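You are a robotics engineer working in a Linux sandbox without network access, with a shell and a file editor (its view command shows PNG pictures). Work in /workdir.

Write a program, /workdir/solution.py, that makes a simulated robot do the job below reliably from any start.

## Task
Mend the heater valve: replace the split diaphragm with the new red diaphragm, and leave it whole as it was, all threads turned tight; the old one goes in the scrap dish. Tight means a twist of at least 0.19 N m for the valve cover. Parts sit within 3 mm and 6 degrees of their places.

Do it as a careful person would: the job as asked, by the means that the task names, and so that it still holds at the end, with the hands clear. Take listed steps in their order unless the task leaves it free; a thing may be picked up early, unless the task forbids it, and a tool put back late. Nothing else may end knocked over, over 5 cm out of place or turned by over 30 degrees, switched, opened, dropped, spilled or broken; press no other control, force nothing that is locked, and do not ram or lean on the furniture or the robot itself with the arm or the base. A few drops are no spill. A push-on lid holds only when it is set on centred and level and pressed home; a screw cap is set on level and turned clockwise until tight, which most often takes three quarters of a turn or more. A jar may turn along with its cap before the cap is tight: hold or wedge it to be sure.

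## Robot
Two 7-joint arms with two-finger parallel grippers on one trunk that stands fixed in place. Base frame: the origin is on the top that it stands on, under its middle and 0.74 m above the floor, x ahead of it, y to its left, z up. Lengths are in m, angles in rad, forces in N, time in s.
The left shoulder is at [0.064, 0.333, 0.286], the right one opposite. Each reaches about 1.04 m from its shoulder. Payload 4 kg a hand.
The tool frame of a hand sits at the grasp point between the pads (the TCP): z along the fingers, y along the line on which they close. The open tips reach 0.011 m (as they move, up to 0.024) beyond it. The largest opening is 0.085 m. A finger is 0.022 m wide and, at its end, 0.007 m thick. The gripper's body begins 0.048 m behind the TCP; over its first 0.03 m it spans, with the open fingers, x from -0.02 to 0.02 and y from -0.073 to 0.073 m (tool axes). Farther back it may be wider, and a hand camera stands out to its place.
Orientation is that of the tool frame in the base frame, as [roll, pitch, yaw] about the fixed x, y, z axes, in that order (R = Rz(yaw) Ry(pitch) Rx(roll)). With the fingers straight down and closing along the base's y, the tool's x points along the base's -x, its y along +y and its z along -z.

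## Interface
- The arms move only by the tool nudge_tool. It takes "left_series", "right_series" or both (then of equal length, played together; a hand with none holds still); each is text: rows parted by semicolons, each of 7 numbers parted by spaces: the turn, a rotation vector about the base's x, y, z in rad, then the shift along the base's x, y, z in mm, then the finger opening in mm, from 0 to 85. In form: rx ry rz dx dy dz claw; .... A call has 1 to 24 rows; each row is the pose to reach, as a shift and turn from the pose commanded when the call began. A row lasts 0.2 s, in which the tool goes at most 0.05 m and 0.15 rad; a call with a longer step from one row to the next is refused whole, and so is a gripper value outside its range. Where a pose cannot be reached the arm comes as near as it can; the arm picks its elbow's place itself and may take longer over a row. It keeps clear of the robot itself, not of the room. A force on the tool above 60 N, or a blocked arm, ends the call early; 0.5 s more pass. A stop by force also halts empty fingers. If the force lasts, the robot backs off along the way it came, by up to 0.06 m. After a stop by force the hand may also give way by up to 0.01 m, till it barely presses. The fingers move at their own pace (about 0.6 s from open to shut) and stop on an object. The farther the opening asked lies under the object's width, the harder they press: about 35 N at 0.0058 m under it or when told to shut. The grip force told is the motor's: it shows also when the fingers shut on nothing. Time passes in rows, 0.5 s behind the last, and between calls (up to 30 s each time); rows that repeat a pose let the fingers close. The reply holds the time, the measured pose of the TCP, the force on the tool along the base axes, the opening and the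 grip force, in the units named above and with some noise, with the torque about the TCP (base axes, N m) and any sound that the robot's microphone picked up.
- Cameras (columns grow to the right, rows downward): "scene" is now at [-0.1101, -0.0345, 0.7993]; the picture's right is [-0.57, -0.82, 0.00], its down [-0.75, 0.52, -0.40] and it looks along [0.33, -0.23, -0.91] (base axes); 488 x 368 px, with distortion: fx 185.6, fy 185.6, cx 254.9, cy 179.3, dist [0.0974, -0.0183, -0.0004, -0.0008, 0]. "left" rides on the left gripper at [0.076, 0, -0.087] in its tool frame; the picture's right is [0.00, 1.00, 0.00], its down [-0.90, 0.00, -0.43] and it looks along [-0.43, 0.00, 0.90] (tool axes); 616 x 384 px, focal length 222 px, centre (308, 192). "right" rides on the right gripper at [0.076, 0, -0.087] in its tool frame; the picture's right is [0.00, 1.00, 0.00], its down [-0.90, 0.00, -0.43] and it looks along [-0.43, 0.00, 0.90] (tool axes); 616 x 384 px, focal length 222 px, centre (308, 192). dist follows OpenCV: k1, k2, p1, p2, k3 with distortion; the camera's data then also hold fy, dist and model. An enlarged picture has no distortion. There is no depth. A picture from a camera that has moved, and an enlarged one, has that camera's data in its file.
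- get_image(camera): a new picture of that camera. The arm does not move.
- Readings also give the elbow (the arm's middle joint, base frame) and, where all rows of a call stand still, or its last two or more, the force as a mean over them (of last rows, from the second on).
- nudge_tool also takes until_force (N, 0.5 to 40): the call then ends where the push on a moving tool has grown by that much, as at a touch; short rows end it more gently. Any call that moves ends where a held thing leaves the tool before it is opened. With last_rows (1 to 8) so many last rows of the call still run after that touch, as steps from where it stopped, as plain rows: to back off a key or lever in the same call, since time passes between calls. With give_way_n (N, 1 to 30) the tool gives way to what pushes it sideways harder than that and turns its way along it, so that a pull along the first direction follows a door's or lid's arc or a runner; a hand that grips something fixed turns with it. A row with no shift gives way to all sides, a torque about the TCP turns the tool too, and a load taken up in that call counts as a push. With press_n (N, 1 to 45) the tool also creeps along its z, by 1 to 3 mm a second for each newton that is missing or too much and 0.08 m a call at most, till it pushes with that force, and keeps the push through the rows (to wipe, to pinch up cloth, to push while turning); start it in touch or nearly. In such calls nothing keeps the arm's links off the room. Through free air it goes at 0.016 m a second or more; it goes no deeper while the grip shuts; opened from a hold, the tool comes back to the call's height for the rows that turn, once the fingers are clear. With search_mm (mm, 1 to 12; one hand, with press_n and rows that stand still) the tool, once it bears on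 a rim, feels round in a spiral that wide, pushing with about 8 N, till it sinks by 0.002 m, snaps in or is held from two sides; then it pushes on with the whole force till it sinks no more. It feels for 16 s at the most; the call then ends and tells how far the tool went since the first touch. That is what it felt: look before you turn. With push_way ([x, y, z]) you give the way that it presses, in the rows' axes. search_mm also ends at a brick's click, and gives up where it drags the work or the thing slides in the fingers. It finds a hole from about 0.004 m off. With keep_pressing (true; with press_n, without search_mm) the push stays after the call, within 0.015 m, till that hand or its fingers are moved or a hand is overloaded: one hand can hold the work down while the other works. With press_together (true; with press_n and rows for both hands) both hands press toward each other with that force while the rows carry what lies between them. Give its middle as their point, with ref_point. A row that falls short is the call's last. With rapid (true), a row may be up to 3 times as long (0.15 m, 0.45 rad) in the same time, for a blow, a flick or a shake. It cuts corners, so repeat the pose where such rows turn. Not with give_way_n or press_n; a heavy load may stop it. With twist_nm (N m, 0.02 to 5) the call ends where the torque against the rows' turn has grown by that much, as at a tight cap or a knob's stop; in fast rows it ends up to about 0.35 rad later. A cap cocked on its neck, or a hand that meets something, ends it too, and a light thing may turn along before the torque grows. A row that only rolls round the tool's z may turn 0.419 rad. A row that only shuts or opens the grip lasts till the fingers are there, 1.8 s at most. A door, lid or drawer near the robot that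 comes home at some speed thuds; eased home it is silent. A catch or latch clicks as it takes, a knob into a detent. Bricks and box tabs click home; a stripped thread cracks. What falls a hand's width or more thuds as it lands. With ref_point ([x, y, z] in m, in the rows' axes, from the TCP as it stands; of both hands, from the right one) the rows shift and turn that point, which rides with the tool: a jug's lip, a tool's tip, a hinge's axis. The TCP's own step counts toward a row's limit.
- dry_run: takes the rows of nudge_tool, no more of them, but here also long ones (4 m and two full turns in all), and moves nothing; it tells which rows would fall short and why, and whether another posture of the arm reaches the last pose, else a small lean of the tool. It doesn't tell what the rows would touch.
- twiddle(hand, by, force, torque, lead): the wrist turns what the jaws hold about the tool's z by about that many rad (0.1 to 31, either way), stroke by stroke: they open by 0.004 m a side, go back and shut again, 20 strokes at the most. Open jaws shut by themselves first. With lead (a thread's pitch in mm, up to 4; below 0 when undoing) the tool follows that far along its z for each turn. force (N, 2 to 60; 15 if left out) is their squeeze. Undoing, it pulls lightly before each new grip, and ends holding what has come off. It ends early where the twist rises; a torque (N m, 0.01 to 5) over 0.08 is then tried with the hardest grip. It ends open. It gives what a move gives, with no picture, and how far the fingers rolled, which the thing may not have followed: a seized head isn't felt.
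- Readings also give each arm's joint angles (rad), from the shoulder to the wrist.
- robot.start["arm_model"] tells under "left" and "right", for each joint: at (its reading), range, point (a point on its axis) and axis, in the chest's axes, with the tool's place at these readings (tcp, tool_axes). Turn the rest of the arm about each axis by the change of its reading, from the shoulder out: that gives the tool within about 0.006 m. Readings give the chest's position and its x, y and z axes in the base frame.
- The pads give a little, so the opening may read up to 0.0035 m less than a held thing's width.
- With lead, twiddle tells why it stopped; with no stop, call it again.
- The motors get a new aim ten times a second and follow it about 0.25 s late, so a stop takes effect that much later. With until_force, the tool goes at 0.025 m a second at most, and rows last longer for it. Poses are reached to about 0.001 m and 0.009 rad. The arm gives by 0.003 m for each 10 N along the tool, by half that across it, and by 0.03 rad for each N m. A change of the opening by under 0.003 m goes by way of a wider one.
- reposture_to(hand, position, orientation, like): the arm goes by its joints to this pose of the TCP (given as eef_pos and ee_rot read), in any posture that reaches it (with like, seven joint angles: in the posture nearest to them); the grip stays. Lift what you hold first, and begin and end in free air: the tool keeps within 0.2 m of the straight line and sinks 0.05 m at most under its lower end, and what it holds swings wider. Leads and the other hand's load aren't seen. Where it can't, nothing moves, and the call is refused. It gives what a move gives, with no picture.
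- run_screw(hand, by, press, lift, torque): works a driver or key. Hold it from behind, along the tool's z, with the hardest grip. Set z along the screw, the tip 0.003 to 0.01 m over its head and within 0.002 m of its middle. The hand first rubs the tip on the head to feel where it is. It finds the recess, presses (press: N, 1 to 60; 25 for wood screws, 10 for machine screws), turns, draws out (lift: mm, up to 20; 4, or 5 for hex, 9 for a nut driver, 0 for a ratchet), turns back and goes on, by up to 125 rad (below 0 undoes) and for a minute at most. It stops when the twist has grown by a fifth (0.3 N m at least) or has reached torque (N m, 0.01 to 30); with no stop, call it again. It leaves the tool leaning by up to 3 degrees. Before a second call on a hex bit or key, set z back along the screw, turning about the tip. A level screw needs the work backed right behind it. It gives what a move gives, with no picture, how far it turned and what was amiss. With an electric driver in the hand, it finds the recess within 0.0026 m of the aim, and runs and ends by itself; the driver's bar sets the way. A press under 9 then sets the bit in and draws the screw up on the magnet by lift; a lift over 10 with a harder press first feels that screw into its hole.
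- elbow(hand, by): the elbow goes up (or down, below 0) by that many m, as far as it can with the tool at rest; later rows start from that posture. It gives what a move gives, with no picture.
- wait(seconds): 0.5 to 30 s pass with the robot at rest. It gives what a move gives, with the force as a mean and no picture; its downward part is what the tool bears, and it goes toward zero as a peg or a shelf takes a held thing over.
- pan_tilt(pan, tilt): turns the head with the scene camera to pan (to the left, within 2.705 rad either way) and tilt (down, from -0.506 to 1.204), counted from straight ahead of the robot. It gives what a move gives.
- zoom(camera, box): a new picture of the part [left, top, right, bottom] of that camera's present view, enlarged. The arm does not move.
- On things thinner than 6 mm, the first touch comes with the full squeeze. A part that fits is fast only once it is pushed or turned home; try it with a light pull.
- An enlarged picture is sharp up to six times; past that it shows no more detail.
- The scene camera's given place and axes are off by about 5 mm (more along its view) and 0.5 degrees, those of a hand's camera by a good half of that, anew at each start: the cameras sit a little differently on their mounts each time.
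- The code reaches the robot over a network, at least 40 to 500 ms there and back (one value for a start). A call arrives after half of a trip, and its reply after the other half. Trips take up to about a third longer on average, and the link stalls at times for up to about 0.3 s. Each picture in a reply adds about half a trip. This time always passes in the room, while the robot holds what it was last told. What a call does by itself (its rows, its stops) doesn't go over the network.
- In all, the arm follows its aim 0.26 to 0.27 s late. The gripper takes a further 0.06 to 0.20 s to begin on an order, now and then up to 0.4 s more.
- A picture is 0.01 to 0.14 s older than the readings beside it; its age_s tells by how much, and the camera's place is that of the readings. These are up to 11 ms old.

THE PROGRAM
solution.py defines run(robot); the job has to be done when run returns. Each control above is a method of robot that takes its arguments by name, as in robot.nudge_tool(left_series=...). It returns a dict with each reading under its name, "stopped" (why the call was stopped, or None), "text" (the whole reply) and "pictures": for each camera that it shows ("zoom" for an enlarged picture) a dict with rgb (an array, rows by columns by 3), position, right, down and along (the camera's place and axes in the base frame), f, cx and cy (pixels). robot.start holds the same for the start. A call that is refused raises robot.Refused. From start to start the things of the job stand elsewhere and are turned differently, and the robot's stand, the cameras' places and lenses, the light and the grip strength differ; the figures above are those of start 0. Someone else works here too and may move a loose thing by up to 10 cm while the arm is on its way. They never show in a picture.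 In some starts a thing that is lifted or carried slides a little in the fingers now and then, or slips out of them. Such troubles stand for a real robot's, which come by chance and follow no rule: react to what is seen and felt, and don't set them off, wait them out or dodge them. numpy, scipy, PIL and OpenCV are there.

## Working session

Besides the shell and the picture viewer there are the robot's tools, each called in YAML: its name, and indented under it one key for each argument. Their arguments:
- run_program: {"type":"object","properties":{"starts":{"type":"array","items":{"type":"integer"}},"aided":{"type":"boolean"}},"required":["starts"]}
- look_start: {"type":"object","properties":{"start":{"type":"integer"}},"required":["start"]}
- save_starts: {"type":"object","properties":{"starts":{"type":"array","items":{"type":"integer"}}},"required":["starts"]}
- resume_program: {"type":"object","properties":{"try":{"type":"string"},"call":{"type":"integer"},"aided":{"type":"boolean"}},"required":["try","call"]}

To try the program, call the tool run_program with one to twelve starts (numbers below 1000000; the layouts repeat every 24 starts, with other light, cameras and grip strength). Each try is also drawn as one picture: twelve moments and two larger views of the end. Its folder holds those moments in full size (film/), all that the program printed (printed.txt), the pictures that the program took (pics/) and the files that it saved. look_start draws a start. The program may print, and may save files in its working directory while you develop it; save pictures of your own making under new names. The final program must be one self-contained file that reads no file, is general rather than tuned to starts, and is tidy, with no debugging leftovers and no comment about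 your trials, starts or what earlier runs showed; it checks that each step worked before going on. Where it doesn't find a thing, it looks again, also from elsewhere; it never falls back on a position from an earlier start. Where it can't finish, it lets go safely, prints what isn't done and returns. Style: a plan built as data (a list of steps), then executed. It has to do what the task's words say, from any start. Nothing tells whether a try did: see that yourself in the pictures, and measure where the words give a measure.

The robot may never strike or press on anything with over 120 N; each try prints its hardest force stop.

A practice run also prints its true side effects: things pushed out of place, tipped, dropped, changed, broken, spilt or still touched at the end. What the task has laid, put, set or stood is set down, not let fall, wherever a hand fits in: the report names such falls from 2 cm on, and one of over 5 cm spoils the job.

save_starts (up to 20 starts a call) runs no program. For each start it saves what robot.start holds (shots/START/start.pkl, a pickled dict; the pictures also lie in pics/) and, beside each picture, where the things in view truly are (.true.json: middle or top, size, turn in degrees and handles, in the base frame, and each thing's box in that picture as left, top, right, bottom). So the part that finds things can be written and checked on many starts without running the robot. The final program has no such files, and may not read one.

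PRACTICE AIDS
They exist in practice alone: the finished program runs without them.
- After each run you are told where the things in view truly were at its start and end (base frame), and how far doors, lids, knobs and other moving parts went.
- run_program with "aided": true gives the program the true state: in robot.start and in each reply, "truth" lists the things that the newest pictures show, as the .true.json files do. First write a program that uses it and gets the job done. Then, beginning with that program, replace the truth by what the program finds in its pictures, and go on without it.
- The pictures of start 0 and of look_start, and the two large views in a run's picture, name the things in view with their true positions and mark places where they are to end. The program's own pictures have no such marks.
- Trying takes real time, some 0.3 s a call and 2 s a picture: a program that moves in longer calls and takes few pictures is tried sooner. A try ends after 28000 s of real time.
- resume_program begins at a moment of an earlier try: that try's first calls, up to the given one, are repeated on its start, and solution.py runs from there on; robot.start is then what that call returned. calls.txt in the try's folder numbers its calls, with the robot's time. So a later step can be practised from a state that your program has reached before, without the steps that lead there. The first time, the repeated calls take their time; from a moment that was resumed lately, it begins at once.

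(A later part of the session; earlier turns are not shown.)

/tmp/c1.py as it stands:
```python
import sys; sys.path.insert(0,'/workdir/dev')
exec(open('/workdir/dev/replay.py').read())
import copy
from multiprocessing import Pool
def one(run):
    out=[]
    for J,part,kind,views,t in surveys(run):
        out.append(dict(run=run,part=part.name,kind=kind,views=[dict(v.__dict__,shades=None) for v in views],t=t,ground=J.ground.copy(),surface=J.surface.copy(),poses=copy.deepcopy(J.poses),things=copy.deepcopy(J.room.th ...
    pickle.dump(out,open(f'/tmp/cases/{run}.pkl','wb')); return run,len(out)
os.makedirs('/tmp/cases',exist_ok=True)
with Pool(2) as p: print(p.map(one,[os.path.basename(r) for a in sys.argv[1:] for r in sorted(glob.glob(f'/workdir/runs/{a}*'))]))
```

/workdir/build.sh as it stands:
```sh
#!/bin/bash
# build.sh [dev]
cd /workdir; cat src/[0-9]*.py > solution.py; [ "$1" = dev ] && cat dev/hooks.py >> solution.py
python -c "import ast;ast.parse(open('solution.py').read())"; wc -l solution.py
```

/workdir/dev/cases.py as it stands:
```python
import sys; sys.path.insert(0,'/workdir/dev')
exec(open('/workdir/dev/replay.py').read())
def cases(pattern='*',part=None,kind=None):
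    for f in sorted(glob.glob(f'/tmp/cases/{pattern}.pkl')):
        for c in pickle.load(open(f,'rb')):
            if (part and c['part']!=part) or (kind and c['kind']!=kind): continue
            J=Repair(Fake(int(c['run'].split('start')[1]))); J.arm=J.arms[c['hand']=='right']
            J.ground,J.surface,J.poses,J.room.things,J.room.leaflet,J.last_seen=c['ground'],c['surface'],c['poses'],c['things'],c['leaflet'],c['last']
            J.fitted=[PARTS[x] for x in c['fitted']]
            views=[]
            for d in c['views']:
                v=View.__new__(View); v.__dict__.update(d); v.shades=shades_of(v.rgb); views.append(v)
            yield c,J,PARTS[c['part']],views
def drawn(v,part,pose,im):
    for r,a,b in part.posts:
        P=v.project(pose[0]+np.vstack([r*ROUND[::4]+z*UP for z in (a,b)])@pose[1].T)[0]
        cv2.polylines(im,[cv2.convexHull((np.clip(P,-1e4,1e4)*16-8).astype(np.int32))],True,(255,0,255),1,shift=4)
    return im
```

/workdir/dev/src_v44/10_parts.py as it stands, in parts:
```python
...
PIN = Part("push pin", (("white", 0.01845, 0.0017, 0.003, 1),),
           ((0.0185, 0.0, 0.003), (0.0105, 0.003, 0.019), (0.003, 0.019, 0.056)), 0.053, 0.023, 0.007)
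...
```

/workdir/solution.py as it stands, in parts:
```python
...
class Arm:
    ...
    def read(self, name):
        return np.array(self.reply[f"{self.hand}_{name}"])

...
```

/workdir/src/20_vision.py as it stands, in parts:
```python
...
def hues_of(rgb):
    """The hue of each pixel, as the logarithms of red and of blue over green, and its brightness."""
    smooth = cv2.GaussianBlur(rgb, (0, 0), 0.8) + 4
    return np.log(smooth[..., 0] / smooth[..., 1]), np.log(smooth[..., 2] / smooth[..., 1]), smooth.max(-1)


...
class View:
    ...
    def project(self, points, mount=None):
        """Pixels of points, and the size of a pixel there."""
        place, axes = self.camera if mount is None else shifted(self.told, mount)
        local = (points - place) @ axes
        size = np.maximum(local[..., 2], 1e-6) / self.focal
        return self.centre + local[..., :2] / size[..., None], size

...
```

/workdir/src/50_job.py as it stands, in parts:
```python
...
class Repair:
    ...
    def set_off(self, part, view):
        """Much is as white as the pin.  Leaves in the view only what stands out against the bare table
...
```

run_program:
  starts: [346,348,349,350,351,352,353,354,355,356,357,358]
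  aided: true

```text
start 346: the program ran to its end; ended at 795 s after 406 calls; force stops 0; side effects: none; picture: runs/046_start346/film.png
truly, at the start (base frame, m): heater valve middle [0.286, 0.266, 0.028], turned -173.0 degrees; red diaphragm middle [0.247, 0.064, 0.009], turned -65.0 degrees; push pin middle [0.286, 0.266, 0.081], turned -173.0 degrees; valve cover middle [0.286, 0.266, 0.072], turned -173.0 degrees; scrap top [0.131, 0.139, 0.004], turned 171.0 degrees; heater valve leaflet middle [0.323, -0.098, 0.133], turned 177.0 degrees; repair mat middle [0.575, 0.171, 0.004], turned 151.0 degrees; scrap dish middle [0.131, 0.139, 0.01], turned 171.0 degrees
truly, at the end (base frame, m): heater valve middle [0.287, 0.266, 0.028], turned -173.0 degrees; red diaphragm middle [0.286, 0.265, 0.059], turned -13.0 degrees; push pin middle [0.269, 0.231, 0.034], turned 175.0 degrees; valve cover middle [0.451, 0.33, 0.027], turned 67.0 degrees; split diaphragm middle [0.131, 0.137, 0.013], turned 105.0 degrees; scrap top [0.13, 0.139, 0.004], turned 171.0 degrees; heater valve leaflet middle [0.323, -0.098, 0.133], turned 177.0 degrees; scrap dish middle [0.13, 0.139, 0.01], turned 171.0 degrees; repair mat middle [0.575, 0.171, 0.004], turned 151.0 degrees
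fit the push pin: DEV dropped
fit the push pin: DEV dropped
fit the push pin: the fingers met something on the way to the push pin
fit the push pin: the push pin is not to be seen
fit the push pin: the push pin is not to be seen
fit the push pin: the push pin is not to be seen
fit the push pin: the push pin is not to be seen
fit the push pin: the push pin is not to be seen
fit the push pin: the push pin is not to be seen
fit the push pin: the push pin is not to be seen
fit the push pin: the push pin is not to be seen
fit the push pin: the push pin is not to be seen
Not done: fit the push pin; set the cover on; screw the cover tight; see that the split diaphragm is still in the dish; take the hand clear

start 348: the program ran to its end; ended at 877 s after 404 calls; force stops 0; side effects: none; picture: runs/046_start348/film.png
truly, at the start (base frame, m): heater valve middle [0.326, 0.203, 0.028], turned 151.0 degrees; red diaphragm middle [0.509, 0.202, 0.017], turned 7.0 degrees; push pin middle [0.326, 0.203, 0.081], turned 151.0 degrees; valve cover middle [0.326, 0.203, 0.072], turned 151.0 degrees; scrap top [0.13, 0.176, 0.004], turned -164.0 degrees; heater valve leaflet middle [0.357, -0.107, 0.133], turned -169.0 degrees; repair mat middle [0.54, 0.175, 0.004], turned 180.0 degrees; scrap dish middle [0.13, 0.176, 0.01], turned -164.0 degrees
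truly, at the end (base frame, m): heater valve middle [0.325, 0.202, 0.028], turned 150.0 degrees; valve cover middle [0.325, 0.202, 0.072], turned -158.0 degrees; split diaphragm middle [0.131, 0.175, 0.013], turned 77.0 degrees; scrap top [0.13, 0.176, 0.004], turned -164.0 degrees; scrap dish middle [0.13, 0.176, 0.01], turned -164.0 degrees; heater valve leaflet middle [0.357, -0.107, 0.133], turned -169.0 degrees
fit the push pin: DEV dropped
fit the push pin: the push pin is not to be seen
fit the push pin: DEV dropped
fit the push pin: the push pin could not be measured
The valve is mended.

start 349: the program ran to its end; ended at 955 s after 513 calls; force stops 0; side effects: none; picture: runs/046_start349/film.png
truly, at the start (base frame, m): heater valve middle [0.355, 0.179, 0.028], turned 172.0 degrees; red diaphragm middle [0.249, 0.075, 0.009], turned 108.0 degrees; push pin middle [0.355, 0.179, 0.081], turned 172.0 degrees; valve cover middle [0.355, 0.179, 0.072], turned 172.0 degrees; scrap top [0.135, 0.167, 0.004], turned -178.0 degrees; heater valve leaflet middle [0.304, -0.107, 0.133], turned -170.0 degrees; repair mat middle [0.585, 0.137, 0.004], turned -178.0 degrees; scrap dish middle [0.135, 0.167, 0.01], turned -178.0 degrees
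truly, at the end (base frame, m): heater valve middle [0.356, 0.181, 0.028], turned 173.0 degrees; red diaphragm middle [0.357, 0.181, 0.059], turned 131.0 degrees; push pin middle [0.366, 0.141, 0.034], turned 137.0 degrees; valve cover middle [0.47, 0.311, 0.027], turned 60.0 degrees; split diaphragm middle [0.134, 0.164, 0.013], turned 129.0 degrees; scrap top [0.135, 0.167, 0.004], turned -178.0 degrees; heater valve leaflet middle [0.304, -0.107, 0.133], turned -170.0 degrees; scrap dish middle [0.135, 0.167, 0.01], turned -178.0 degrees; repair mat middle [0.585, 0.137, 0.004], turned -178.0 degrees
fit the push pin: DEV dropped
fit the push pin: the push pin could not be measured
fit the push pin: DEV dropped
fit the push pin: the push pin is not to be seen
fit the push pin: the push pin is not to be seen
fit the push pin: the push pin is not to be seen
fit the push pin: the push pin is not to be seen
fit the push pin: the push pin is not to be seen
fit the push pin: the push pin is not to be seen
fit the push pin: the push pin is not to be seen
fit the push pin: the push pin is not to be seen
fit the push pin: the push pin is not to be seen
Not done: fit the push pin; set the cover on; screw the cover tight; see that the split diaphragm is still in the dish; take the hand clear

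start 350: the program ran to its end; ended at 712 s after 311 calls; force stops 0; side effects: none; picture: runs/046_start350/film.png
truly, at the start (base frame, m): heater valve middle [0.346, -0.283, 0.028], turned -53.0 degrees; red diaphragm middle [0.252, -0.151, 0.015], turned -122.0 degrees; push pin middle [0.346, -0.283, 0.081], turned -53.0 degrees; valve cover middle [0.346, -0.283, 0.072], turned -53.0 degrees; scrap top [0.398, -0.475, 0.004], turned -71.0 degrees; heater valve leaflet middle [0.435, -0.095, 0.133], turned -45.0 degrees; scrap dish middle [0.398, -0.475, 0.01], turned -71.0 degrees
truly, at the end (base frame, m): heater valve middle [0.347, -0.281, 0.028], turned -53.0 degrees; red diaphragm middle [0.347, -0.281, 0.059], turned -160.0 degrees; push pin middle [0.347, -0.281, 0.081], turned -40.0 degrees; valve cover middle [0.347, -0.281, 0.072], turned 19.0 degrees; split diaphragm middle [0.395, -0.474, 0.013], turned -106.0 degrees; scrap top [0.397, -0.475, 0.004], turned -71.0 degrees; scrap dish middle [0.397, -0.475, 0.01], turned -71.0 degrees; heater valve leaflet middle [0.435, -0.095, 0.133], turned -45.0 degrees
fit the push pin: DEV dropped
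fit the push pin: DEV dropped
The valve is mended.

start 351: the program ran to its end; ended at 1078 s after 496 calls; force stops 0; side effects: none; picture: runs/046_start351/film.png
truly, at the start (base frame, m): heater valve middle [0.351, -0.23, 0.028], turned -37.0 degrees; red diaphragm middle [0.152, -0.059, 0.017], turned -37.0 degrees; push pin middle [0.351, -0.23, 0.081], turned -37.0 degrees; valve cover middle [0.351, -0.23, 0.072], turned -37.0 degrees; scrap top [0.402, -0.466, 0.004], turned -23.0 degrees; heater valve leaflet middle [0.487, -0.129, 0.133], turned -46.0 degrees; scrap dish middle [0.402, -0.466, 0.01], turned -23.0 degrees
truly, at the end (base frame, m): heater valve middle [0.348, -0.232, 0.028], turned -35.0 degrees; red diaphragm middle [0.348, -0.231, 0.059], turned -78.0 degrees; push pin middle [0.348, -0.231, 0.081], turned 70.0 degrees; valve cover middle [0.348, -0.232, 0.072], turned 15.0 degrees; split diaphragm middle [0.403, -0.467, 0.013], turned -65.0 degrees; scrap top [0.401, -0.465, 0.004], turned -23.0 degrees; scrap dish middle [0.401, -0.465, 0.01], turned -23.0 degrees; heater valve leaflet middle [0.487, -0.129, 0.133], turned -46.0 degrees
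fit the push pin: DEV dropped
fit the push pin: the push pin is not to be seen
fit the push pin: the fingers did not get the push pin
fit the push pin: DEV dropped
fit the push pin: the push pin is not to be seen
fit the push pin: the push pin slipped out of the fingers
The valve is mended.

start 352: the program ran to its end; ended at 843 s after 482 calls; force stops 0; side effects: none; picture: runs/046_start352/film.png
truly, at the start (base frame, m): heater valve middle [0.352, -0.248, 0.028], turned -44.0 degrees; red diaphragm middle [0.138, -0.185, 0.017], turned 133.0 degrees; push pin middle [0.352, -0.248, 0.081], turned -44.0 degrees; valve cover middle [0.352, -0.248, 0.072], turned -44.0 degrees; scrap top [0.422, -0.458, 0.004], turned -44.0 degrees; heater valve leaflet middle [0.507, -0.15, 0.133], turned -44.0 degrees; scrap dish middle [0.422, -0.458, 0.01], turned -44.0 degrees
truly, at the end (base frame, m): heater valve middle [0.351, -0.248, 0.028], turned -44.0 degrees; red diaphragm middle [0.351, -0.248, 0.059], turned 74.0 degrees; push pin middle [0.37, -0.208, 0.034], turned -173.0 degrees; valve cover middle [0.21, 0.009, 0.027], turned -135.0 degrees; split diaphragm middle [0.421, -0.46, 0.013], turned -74.0 degrees; scrap top [0.422, -0.458, 0.004], turned -44.0 degrees; heater valve leaflet middle [0.507, -0.15, 0.133], turned -44.0 degrees; repair mat middle [0.142, -0.14, 0.004], turned -26.0 degrees; scrap dish middle [0.422, -0.458, 0.01], turned -44.0 degrees
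fit the push pin: DEV dropped
fit the push pin: the push pin is not between the fingers
fit the push pin: DEV dropped
fit the push pin: the push pin is not to be seen
fit the push pin: the push pin is not to be seen
fit the push pin: the push pin is not to be seen
fit the push pin: the push pin is not to be seen
fit the push pin: the push pin is not to be seen
fit the push pin: the push pin is not to be seen
fit the push pin: the push pin is not to be seen
fit the push pin: the push pin is not to be seen
fit the push pin: the push pin is not to be seen
Not done: fit the push pin; set the cover on; screw the cover tight; see that the split diaphragm is still in the dish; take the hand clear

start 353: the program ran to its end; ended at 858 s after 378 calls; force stops 0; side effects: none; picture: runs/046_start353/film.png
truly, at the start (base frame, m): heater valve middle [0.314, 0.179, 0.028], turned 156.0 degrees; red diaphragm middle [0.491, 0.057, 0.014], turned -39.0 degrees; push pin middle [0.314, 0.179, 0.081], turned 156.0 degrees; valve cover middle [0.314, 0.179, 0.072], turned 156.0 degrees; scrap top [0.128, 0.139, 0.004], turned 157.0 degrees; heater valve leaflet middle [0.334, -0.104, 0.133], turned 177.0 degrees; repair mat middle [0.58, 0.139, 0.004], turned 160.0 degrees; scrap dish middle [0.128, 0.139, 0.01], turned 157.0 degrees
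truly, at the end (base frame, m): heater valve middle [0.314, 0.181, 0.028], turned 155.0 degrees; valve cover middle [0.314, 0.181, 0.072], turned -166.0 degrees; split diaphragm middle [0.131, 0.137, 0.013], turned 80.0 degrees; scrap top [0.128, 0.139, 0.004], turned 157.0 degrees; scrap dish middle [0.128, 0.139, 0.01], turned 157.0 degrees; heater valve leaflet middle [0.334, -0.104, 0.133], turned 177.0 degrees
fit the push pin: DEV dropped
fit the push pin: DEV dropped
fit the push pin: the push pin could not be measured
The valve is mended.

start 354: the program ran to its end; ended at 926 s after 460 calls; force stops 0; side effects: none; picture: runs/046_start354/film.png
truly, at the start (base frame, m): heater valve middle [0.176, 0.233, 0.028], turned -91.0 degrees; red diaphragm middle [0.286, 0.293, 0.009], turned -8.0 degrees; valve cover middle [0.176, 0.233, 0.072], turned -91.0 degrees; scrap top [0.149, 0.082, 0.004], turned -85.0 degrees; heater valve leaflet middle [0.449, 0.325, 0.133], turned -95.0 degrees; repair mat middle [0.169, 0.535, 0.004], turned -129.0 degrees; scrap dish middle [0.149, 0.082, 0.01], turned -85.0 degrees
truly, at the end (base frame, m): heater valve middle [0.176, 0.233, 0.028], turned -91.0 degrees; red diaphragm middle [0.175, 0.234, 0.059], turned -83.0 degrees; push pin middle [0.12, 0.345, 0.01], turned 177.0 degrees; valve cover middle [0.311, 0.01, 0.027], turned 136.0 degrees; split diaphragm middle [0.152, 0.083, 0.013], turned -136.0 degrees; scrap top [0.149, 0.082, 0.004], turned -85.0 degrees; heater valve leaflet middle [0.449, 0.325, 0.133], turned -95.0 degrees; repair mat middle [0.169, 0.535, 0.004], turned -129.0 degrees
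put the cover aside: the arm did not get there (None)
fit the push pin: DEV dropped
fit the push pin: the push pin could not be measured
fit the push pin: the arm did not get there (None)
fit the push pin: the push pin is not to be seen
fit the push pin: the push pin is not to be seen
fit the push pin: the push pin is not to be seen
fit the push pin: the push pin is not to be seen
fit the push pin: there is no clear way
fit the push pin: the push pin is not to be seen
fit the push pin: the push pin is not to be seen
fit the push pin: the push pin is not to be seen
fit the push pin: there is no clear way
Not done: fit the push pin; set the cover on; screw the cover tight; see that the split diaphragm is still in the dish; take the hand clear

start 355: the program ran to its end; ended at 798 s after 383 calls; force stops 0; side effects: none; picture: runs/046_start355/film.png
truly, at the start (base frame, m): heater valve middle [0.247, -0.363, 0.028], turned -105.0 degrees; red diaphragm middle [0.401, -0.276, 0.009], turned 150.0 degrees; valve cover middle [0.247, -0.363, 0.072], turned -105.0 degrees; scrap top [0.384, -0.491, 0.004], turned -68.0 degrees; heater valve leaflet middle [0.452, -0.087, 0.133], turned -47.0 degrees; scrap dish middle [0.384, -0.491, 0.01], turned -68.0 degrees
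truly, at the end (base frame, m): heater valve middle [0.245, -0.364, 0.028], turned -102.0 degrees; red diaphragm middle [0.245, -0.364, 0.059], turned 48.0 degrees; push pin middle [0.12, -0.25, 0.011], turned -106.0 degrees; valve cover middle [0.289, -0.21, 0.027], turned 157.0 degrees; split diaphragm middle [0.385, -0.494, 0.013], turned -110.0 degrees; repair mat middle [0.132, -0.138, 0.004], turned -25.0 degrees; heater valve leaflet middle [0.452, -0.087, 0.133], turned -47.0 degrees; scrap dish middle [0.384, -0.491, 0.01], turned -68.0 degrees
fit the push pin: DEV dropped
fit the push pin: the push pin could not be measured
fit the push pin: the arm did not get there (None)
fit the push pin: the arm did not get there (None)
fit the push pin: the fingers met something on the way to the fallen push pin
fit the push pin: the arm did not get there (None)
fit the push pin: the fingers met something on the way to the fallen push pin
fit the push pin: the arm did not get there (None)
fit the push pin: the arm did not get there (None)
fit the push pin: the arm did not get there (None)
fit the push pin: the arm did not get there (None)
fit the push pin: the arm did not get there (None)
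Not done: fit the push pin; set the cover on; screw the cover tight; see that the split diaphragm is still in the dish; take the hand clear

start 356: the program ran to its end; ended at 780 s after 425 calls; force stops 0; side effects: none; picture: runs/046_start356/film.png
truly, at the start (base frame, m): heater valve middle [0.315, 0.245, 0.028], turned 137.0 degrees; red diaphragm middle [0.267, 0.119, 0.009], turned 108.0 degrees; push pin middle [0.315, 0.245, 0.081], turned 137.0 degrees; valve cover middle [0.315, 0.245, 0.072], turned 137.0 degrees; scrap top [0.134, 0.156, 0.004], turned -178.0 degrees; heater valve leaflet middle [0.366, -0.109, 0.133], turned 178.0 degrees; scrap dish middle [0.134, 0.156, 0.01], turned -178.0 degrees; repair mat middle [0.558, 0.254, 0.004], turned 178.0 degrees
truly, at the end (base frame, m): heater valve middle [0.315, 0.246, 0.028], turned 136.0 degrees; red diaphragm middle [0.315, 0.245, 0.059], turned 140.0 degrees; push pin middle [0.309, 0.292, 0.034], turned 138.0 degrees; valve cover middle [0.41, 0.109, 0.027], turned -15.0 degrees; split diaphragm middle [0.134, 0.158, 0.013], turned 53.0 degrees; scrap top [0.134, 0.156, 0.004], turned -178.0 degrees; heater valve leaflet middle [0.366, -0.109, 0.133], turned 178.0 degrees; scrap dish middle [0.134, 0.156, 0.01], turned -178.0 degrees; repair mat middle [0.558, 0.254, 0.004], turned 178.0 degrees
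fit the push pin: DEV dropped
fit the push pin: the push pin is not to be seen
fit the push pin: the push pin could not be measured
fit the push pin: the push pin is not to be seen
fit the push pin: the push pin is not to be seen
fit the push pin: the push pin is not to be seen
fit the push pin: the push pin is not to be seen
fit the push pin: the push pin is not to be seen
fit the push pin: the push pin is not to be seen
fit the push pin: the push pin is not to be seen
fit the push pin: the push pin is not to be seen
fit the push pin: the push pin is not to be seen
Not done: fit the push pin; set the cover on; screw the cover tight; see that the split diaphragm is still in the dish; take the hand clear

start 357: the program ran to its end; ended at 700 s after 334 calls; force stops 0; side effects: va pusher on the floor; picture: runs/046_start357/film.png
truly, at the start (base frame, m): heater valve middle [0.281, -0.367, 0.028], turned -62.0 degrees; red diaphragm middle [0.161, -0.16, 0.017], turned 56.0 degrees; push pin middle [0.281, -0.367, 0.081], turned -62.0 degrees; valve cover middle [0.281, -0.367, 0.072], turned -62.0 degrees; scrap top [0.411, -0.456, 0.004], turned -52.0 degrees; heater valve leaflet middle [0.478, -0.12, 0.133], turned -34.0 degrees; scrap dish middle [0.411, -0.456, 0.01], turned -52.0 degrees
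truly, at the end (base frame, m): heater valve middle [0.283, -0.366, 0.028], turned -61.0 degrees; red diaphragm middle [0.283, -0.366, 0.059], turned 40.0 degrees; push pin middle [0.449, -0.563, -0.729], turned -81.0 degrees; valve cover middle [0.411, -0.293, 0.027], turned 172.0 degrees; split diaphragm middle [0.41, -0.46, 0.013], turned -67.0 degrees; scrap top [0.411, -0.456, 0.004], turned -52.0 degrees; heater valve leaflet middle [0.478, -0.12, 0.133], turned -34.0 degrees
fit the red diaphragm: the red diaphragm does not go in
fit the push pin: the push pin is not between the fingers
fit the push pin: DEV dropped
fit the push pin: the push pin could not be measured
fit the push pin: the push pin is not to be seen
fit the push pin: there is no clear way
fit the push pin: there is no clear way
fit the push pin: there is no clear way
fit the push pin: there is no clear way
fit the push pin: there is no clear way
fit the push pin: there is no clear way
fit the push pin: there is no clear way
fit the push pin: there is no clear way
Not done: fit the push pin; set the cover on; screw the cover tight; see that the split diaphragm is still in the dish; take the hand clear

start 358: the program ran to its end; ended at 791 s after 439 calls; force stops 0; side effects: none; picture: runs/046_start358/film.png
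truly, at the start (base frame, m): heater valve middle [0.231, 0.26, 0.028], turned -105.0 degrees; red diaphragm middle [0.279, 0.431, 0.014], turned -82.0 degrees; push pin middle [0.231, 0.26, 0.081], turned -105.0 degrees; valve cover middle [0.231, 0.26, 0.072], turned -105.0 degrees; scrap top [0.149, 0.077, 0.004], turned -87.0 degrees; heater valve leaflet middle [0.452, 0.23, 0.133], turned -93.0 degrees; repair mat middle [0.175, 0.49, 0.004], turned -90.0 degrees; scrap dish middle [0.149, 0.077, 0.01], turned -87.0 degrees
truly, at the end (base frame, m): heater valve middle [0.231, 0.26, 0.028], turned -105.0 degrees; red diaphragm middle [0.231, 0.26, 0.059], turned 121.0 degrees; push pin middle [0.176, 0.266, 0.032], turned -111.0 degrees; valve cover middle [0.149, 0.451, 0.035], turned 172.0 degrees; split diaphragm middle [0.149, 0.077, 0.013], turned -171.0 degrees; scrap top [0.149, 0.077, 0.004], turned -87.0 degrees; heater valve leaflet middle [0.452, 0.23, 0.133], turned -93.0 degrees; scrap dish middle [0.149, 0.077, 0.01], turned -87.0 degrees; repair mat middle [0.175, 0.49, 0.004], turned -90.0 degrees
fit the push pin: DEV dropped
fit the push pin: the push pin is not to be seen
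fit the push pin: the push pin is not to be seen
fit the push pin: the push pin is not to be seen
fit the push pin: the push pin is not to be seen
fit the push pin: the push pin is not to be seen
fit the push pin: the push pin is not to be seen
fit the push pin: the push pin is not to be seen
fit the push pin: the push pin is not to be seen
fit the push pin: the push pin is not to be seen
fit the push pin: the push pin is not to be seen
fit the push pin: the push pin is not to be seen
Not done: fit the push pin; set the cover on; screw the cover tight; see that the split diaphragm is still in the dish; take the hand clear
```

```bash
cd /workdir && ls runs | grep -E "^04[56]" | tr '\n' ' '; for s in 346 348 349 350 351 352 353 354 355 356 357 358; do echo "== $s"; grep -E "DROPPED|righting" runs/046_start$s/log.txt | cut -c1-130 | head -8; done
```

```text
046_start346 046_start348 046_start349 046_start350 046_start351 046_start352 046_start353 046_start354 046_start355 046_start356 046_start357 046_start358 == 346
## DROPPED push pin [27.1, 0.2, 0.0] [0.313, 0.266, 0.084] 0
## DROPPED push pin [-23.1, -44.0, 0.0] [0.269, 0.231, 0.034] 0
== 348
## DROPPED push pin [-28.6, 39.4, 0.0] [0.281, 0.27, 0.032] 16
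## DROPPED push pin [-22.1, -14.8, 0.0] [0.301, 0.188, 0.084] 0
    righting (0.0185, 0.0, 0.003) 1.67 [246.6, 161.7, 28.5] [ 34. -43.] [ 0. 37.]
    righting (0.003, 0.019, 0.056) 1.82 [222.1, 145.0, 24.6] [ 34. -14.] [ 0. 43.]
== 349
## DROPPED push pin [0.0, 19.6, 0.0] [0.372, 0.335, 0.011] 107
    righting (0.0185, 0.0, 0.003) 0.69 [390.2, 322.1, 31.7] [130.  20.] [  0. -54.]
    righting (0.003, 0.019, 0.056) 0.51 [367.4, 349.0, 23.4] [130.  20.] [  0. -66.]
## DROPPED push pin [28.0, -22.8, 0.0] [0.366, 0.141, 0.034] 0
== 350
## DROPPED push pin [-27.1, 10.0, 0.0] [0.322, -0.274, 0.084] 0
## DROPPED push pin [-27.4, 10.9, 0.0] [0.321, -0.27, 0.084] 0
== 351
## DROPPED push pin [-22.7, -21.2, 0.0] [0.291, -0.282, 0.013] 113
    righting (0.0185, 0.0, 0.003) 3.44 [309.1, -265.0, 37.8] [43. -9.] [ 0. 32.]
    righting (0.003, 0.019, 0.056) 4.34 [275.6, -296.4, 15.7] [ 43. -72.] [ 0. 32.]
    righting (0.0185, 0.0, 0.003) 1.45 [213.1, -336.1, 31.1] [32. 20.] [  0. -26.]
    righting (0.003, 0.019, 0.056) 1.97 [242.9, -317.4, 22.6] [-148.  -20.] [ 0. 43.]
    righting (0.0185, 0.0, 0.003) 0.77 [495.8, -366.4, 31.7] [ 99. -20.] [ 0. 32.]
    righting (0.003, 0.019, 0.056) 1.66 [501.0, -398.2, 24.1] [99. -9.] [ 0. 43.]
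## DROPPED push pin [-16.3, -28.2, 0.0] [0.315, -0.306, 0.011] 107
== 352
## DROPPED push pin [-36.3, 13.2, 0.0] [0.182, -0.281, 0.011] 107
    righting (0.0185, 0.0, 0.003) 1.56 [156.7, -276.0, 31.2] [ 6. 32.] [  0. -20.]
    righting (0.003, 0.019, 0.056) 1.9 [191.7, -272.1, 21.4] [-174.  -32.] [ 0. 43.]
## DROPPED push pin [1.4, 24.4, 0.0] [0.37, -0.208, 0.034] 0
== 353
## DROPPED push pin [-0.5, 19.7, 0.0] [0.311, 0.304, 0.028] 0
## DROPPED push pin [39.3, -4.1, 0.0] [0.397, 0.194, 0.032] 14
== 354
## DROPPED push pin [0.3, 30.6, 0.0] [0.159, 0.387, 0.011] 107
== 355
## DROPPED push pin [-5.7, 34.8, 0.0] [0.121, -0.242, 0.011] 107
    righting (0.0185, 0.0, 0.003) 1.57 [106.5, -251.1, 24.3] [-178.  -60.] [ 0. 37.]
    righting (0.003, 0.019, 0.056) 1.57 [141.2, -250.1, 17.7] [-178.  -49.] [ 0. 43.]
    righting (0.0185, 0.0, 0.003) 1.56 [106.0, -251.0, 24.4] [-179.  -60.] [ 0. 37.]
    righting (0.003, 0.019, 0.056) 1.55 [141.6, -250.2, 16.5] [-179.  -54.] [ 0. 43.]
    righting (0.0185, 0.0, 0.003) 1.53 [106.8, -250.1, 24.5] [-179.  -60.] [ 0. 32.]
    righting (0.003, 0.019, 0.056) 1.54 [141.8, -249.3, 19.2] [-179.  -49.] [ 0. 43.]
    righting (0.0185, 0.0, 0.003) 1.57 [106.9, -251.1, 24.3] [-179.  -60.] [ 0. 32.]
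== 356
## DROPPED push pin [-8.2, 41.1, 0.0] [0.309, 0.292, 0.034] 0
== 357
## DROPPED push pin [-32.6, -36.3, 0.0] [0.113, -0.545, -0.518] 46
== 358
## DROPPED push pin [-36.1, 5.9, 0.0] [0.176, 0.266, 0.032] 17
```

```bash
cd /workdir && rm -f /tmp/cases/044_start348.pkl; time python3 /tmp/c1.py 046
```

```text
[('046_start346', 2), ('046_start348', 6), ('046_start349', 6), ('046_start350', 0), ('046_start351', 8), ('046_start352', 8), ('046_start353', 3), ('046_start354', 4), ('046_start355', 4), ('046_start356', 2), ('046_start357', 4), ('046_start358', 4)]
real	2m47.747s
user	5m20.768s
sys	0m5.107s
```

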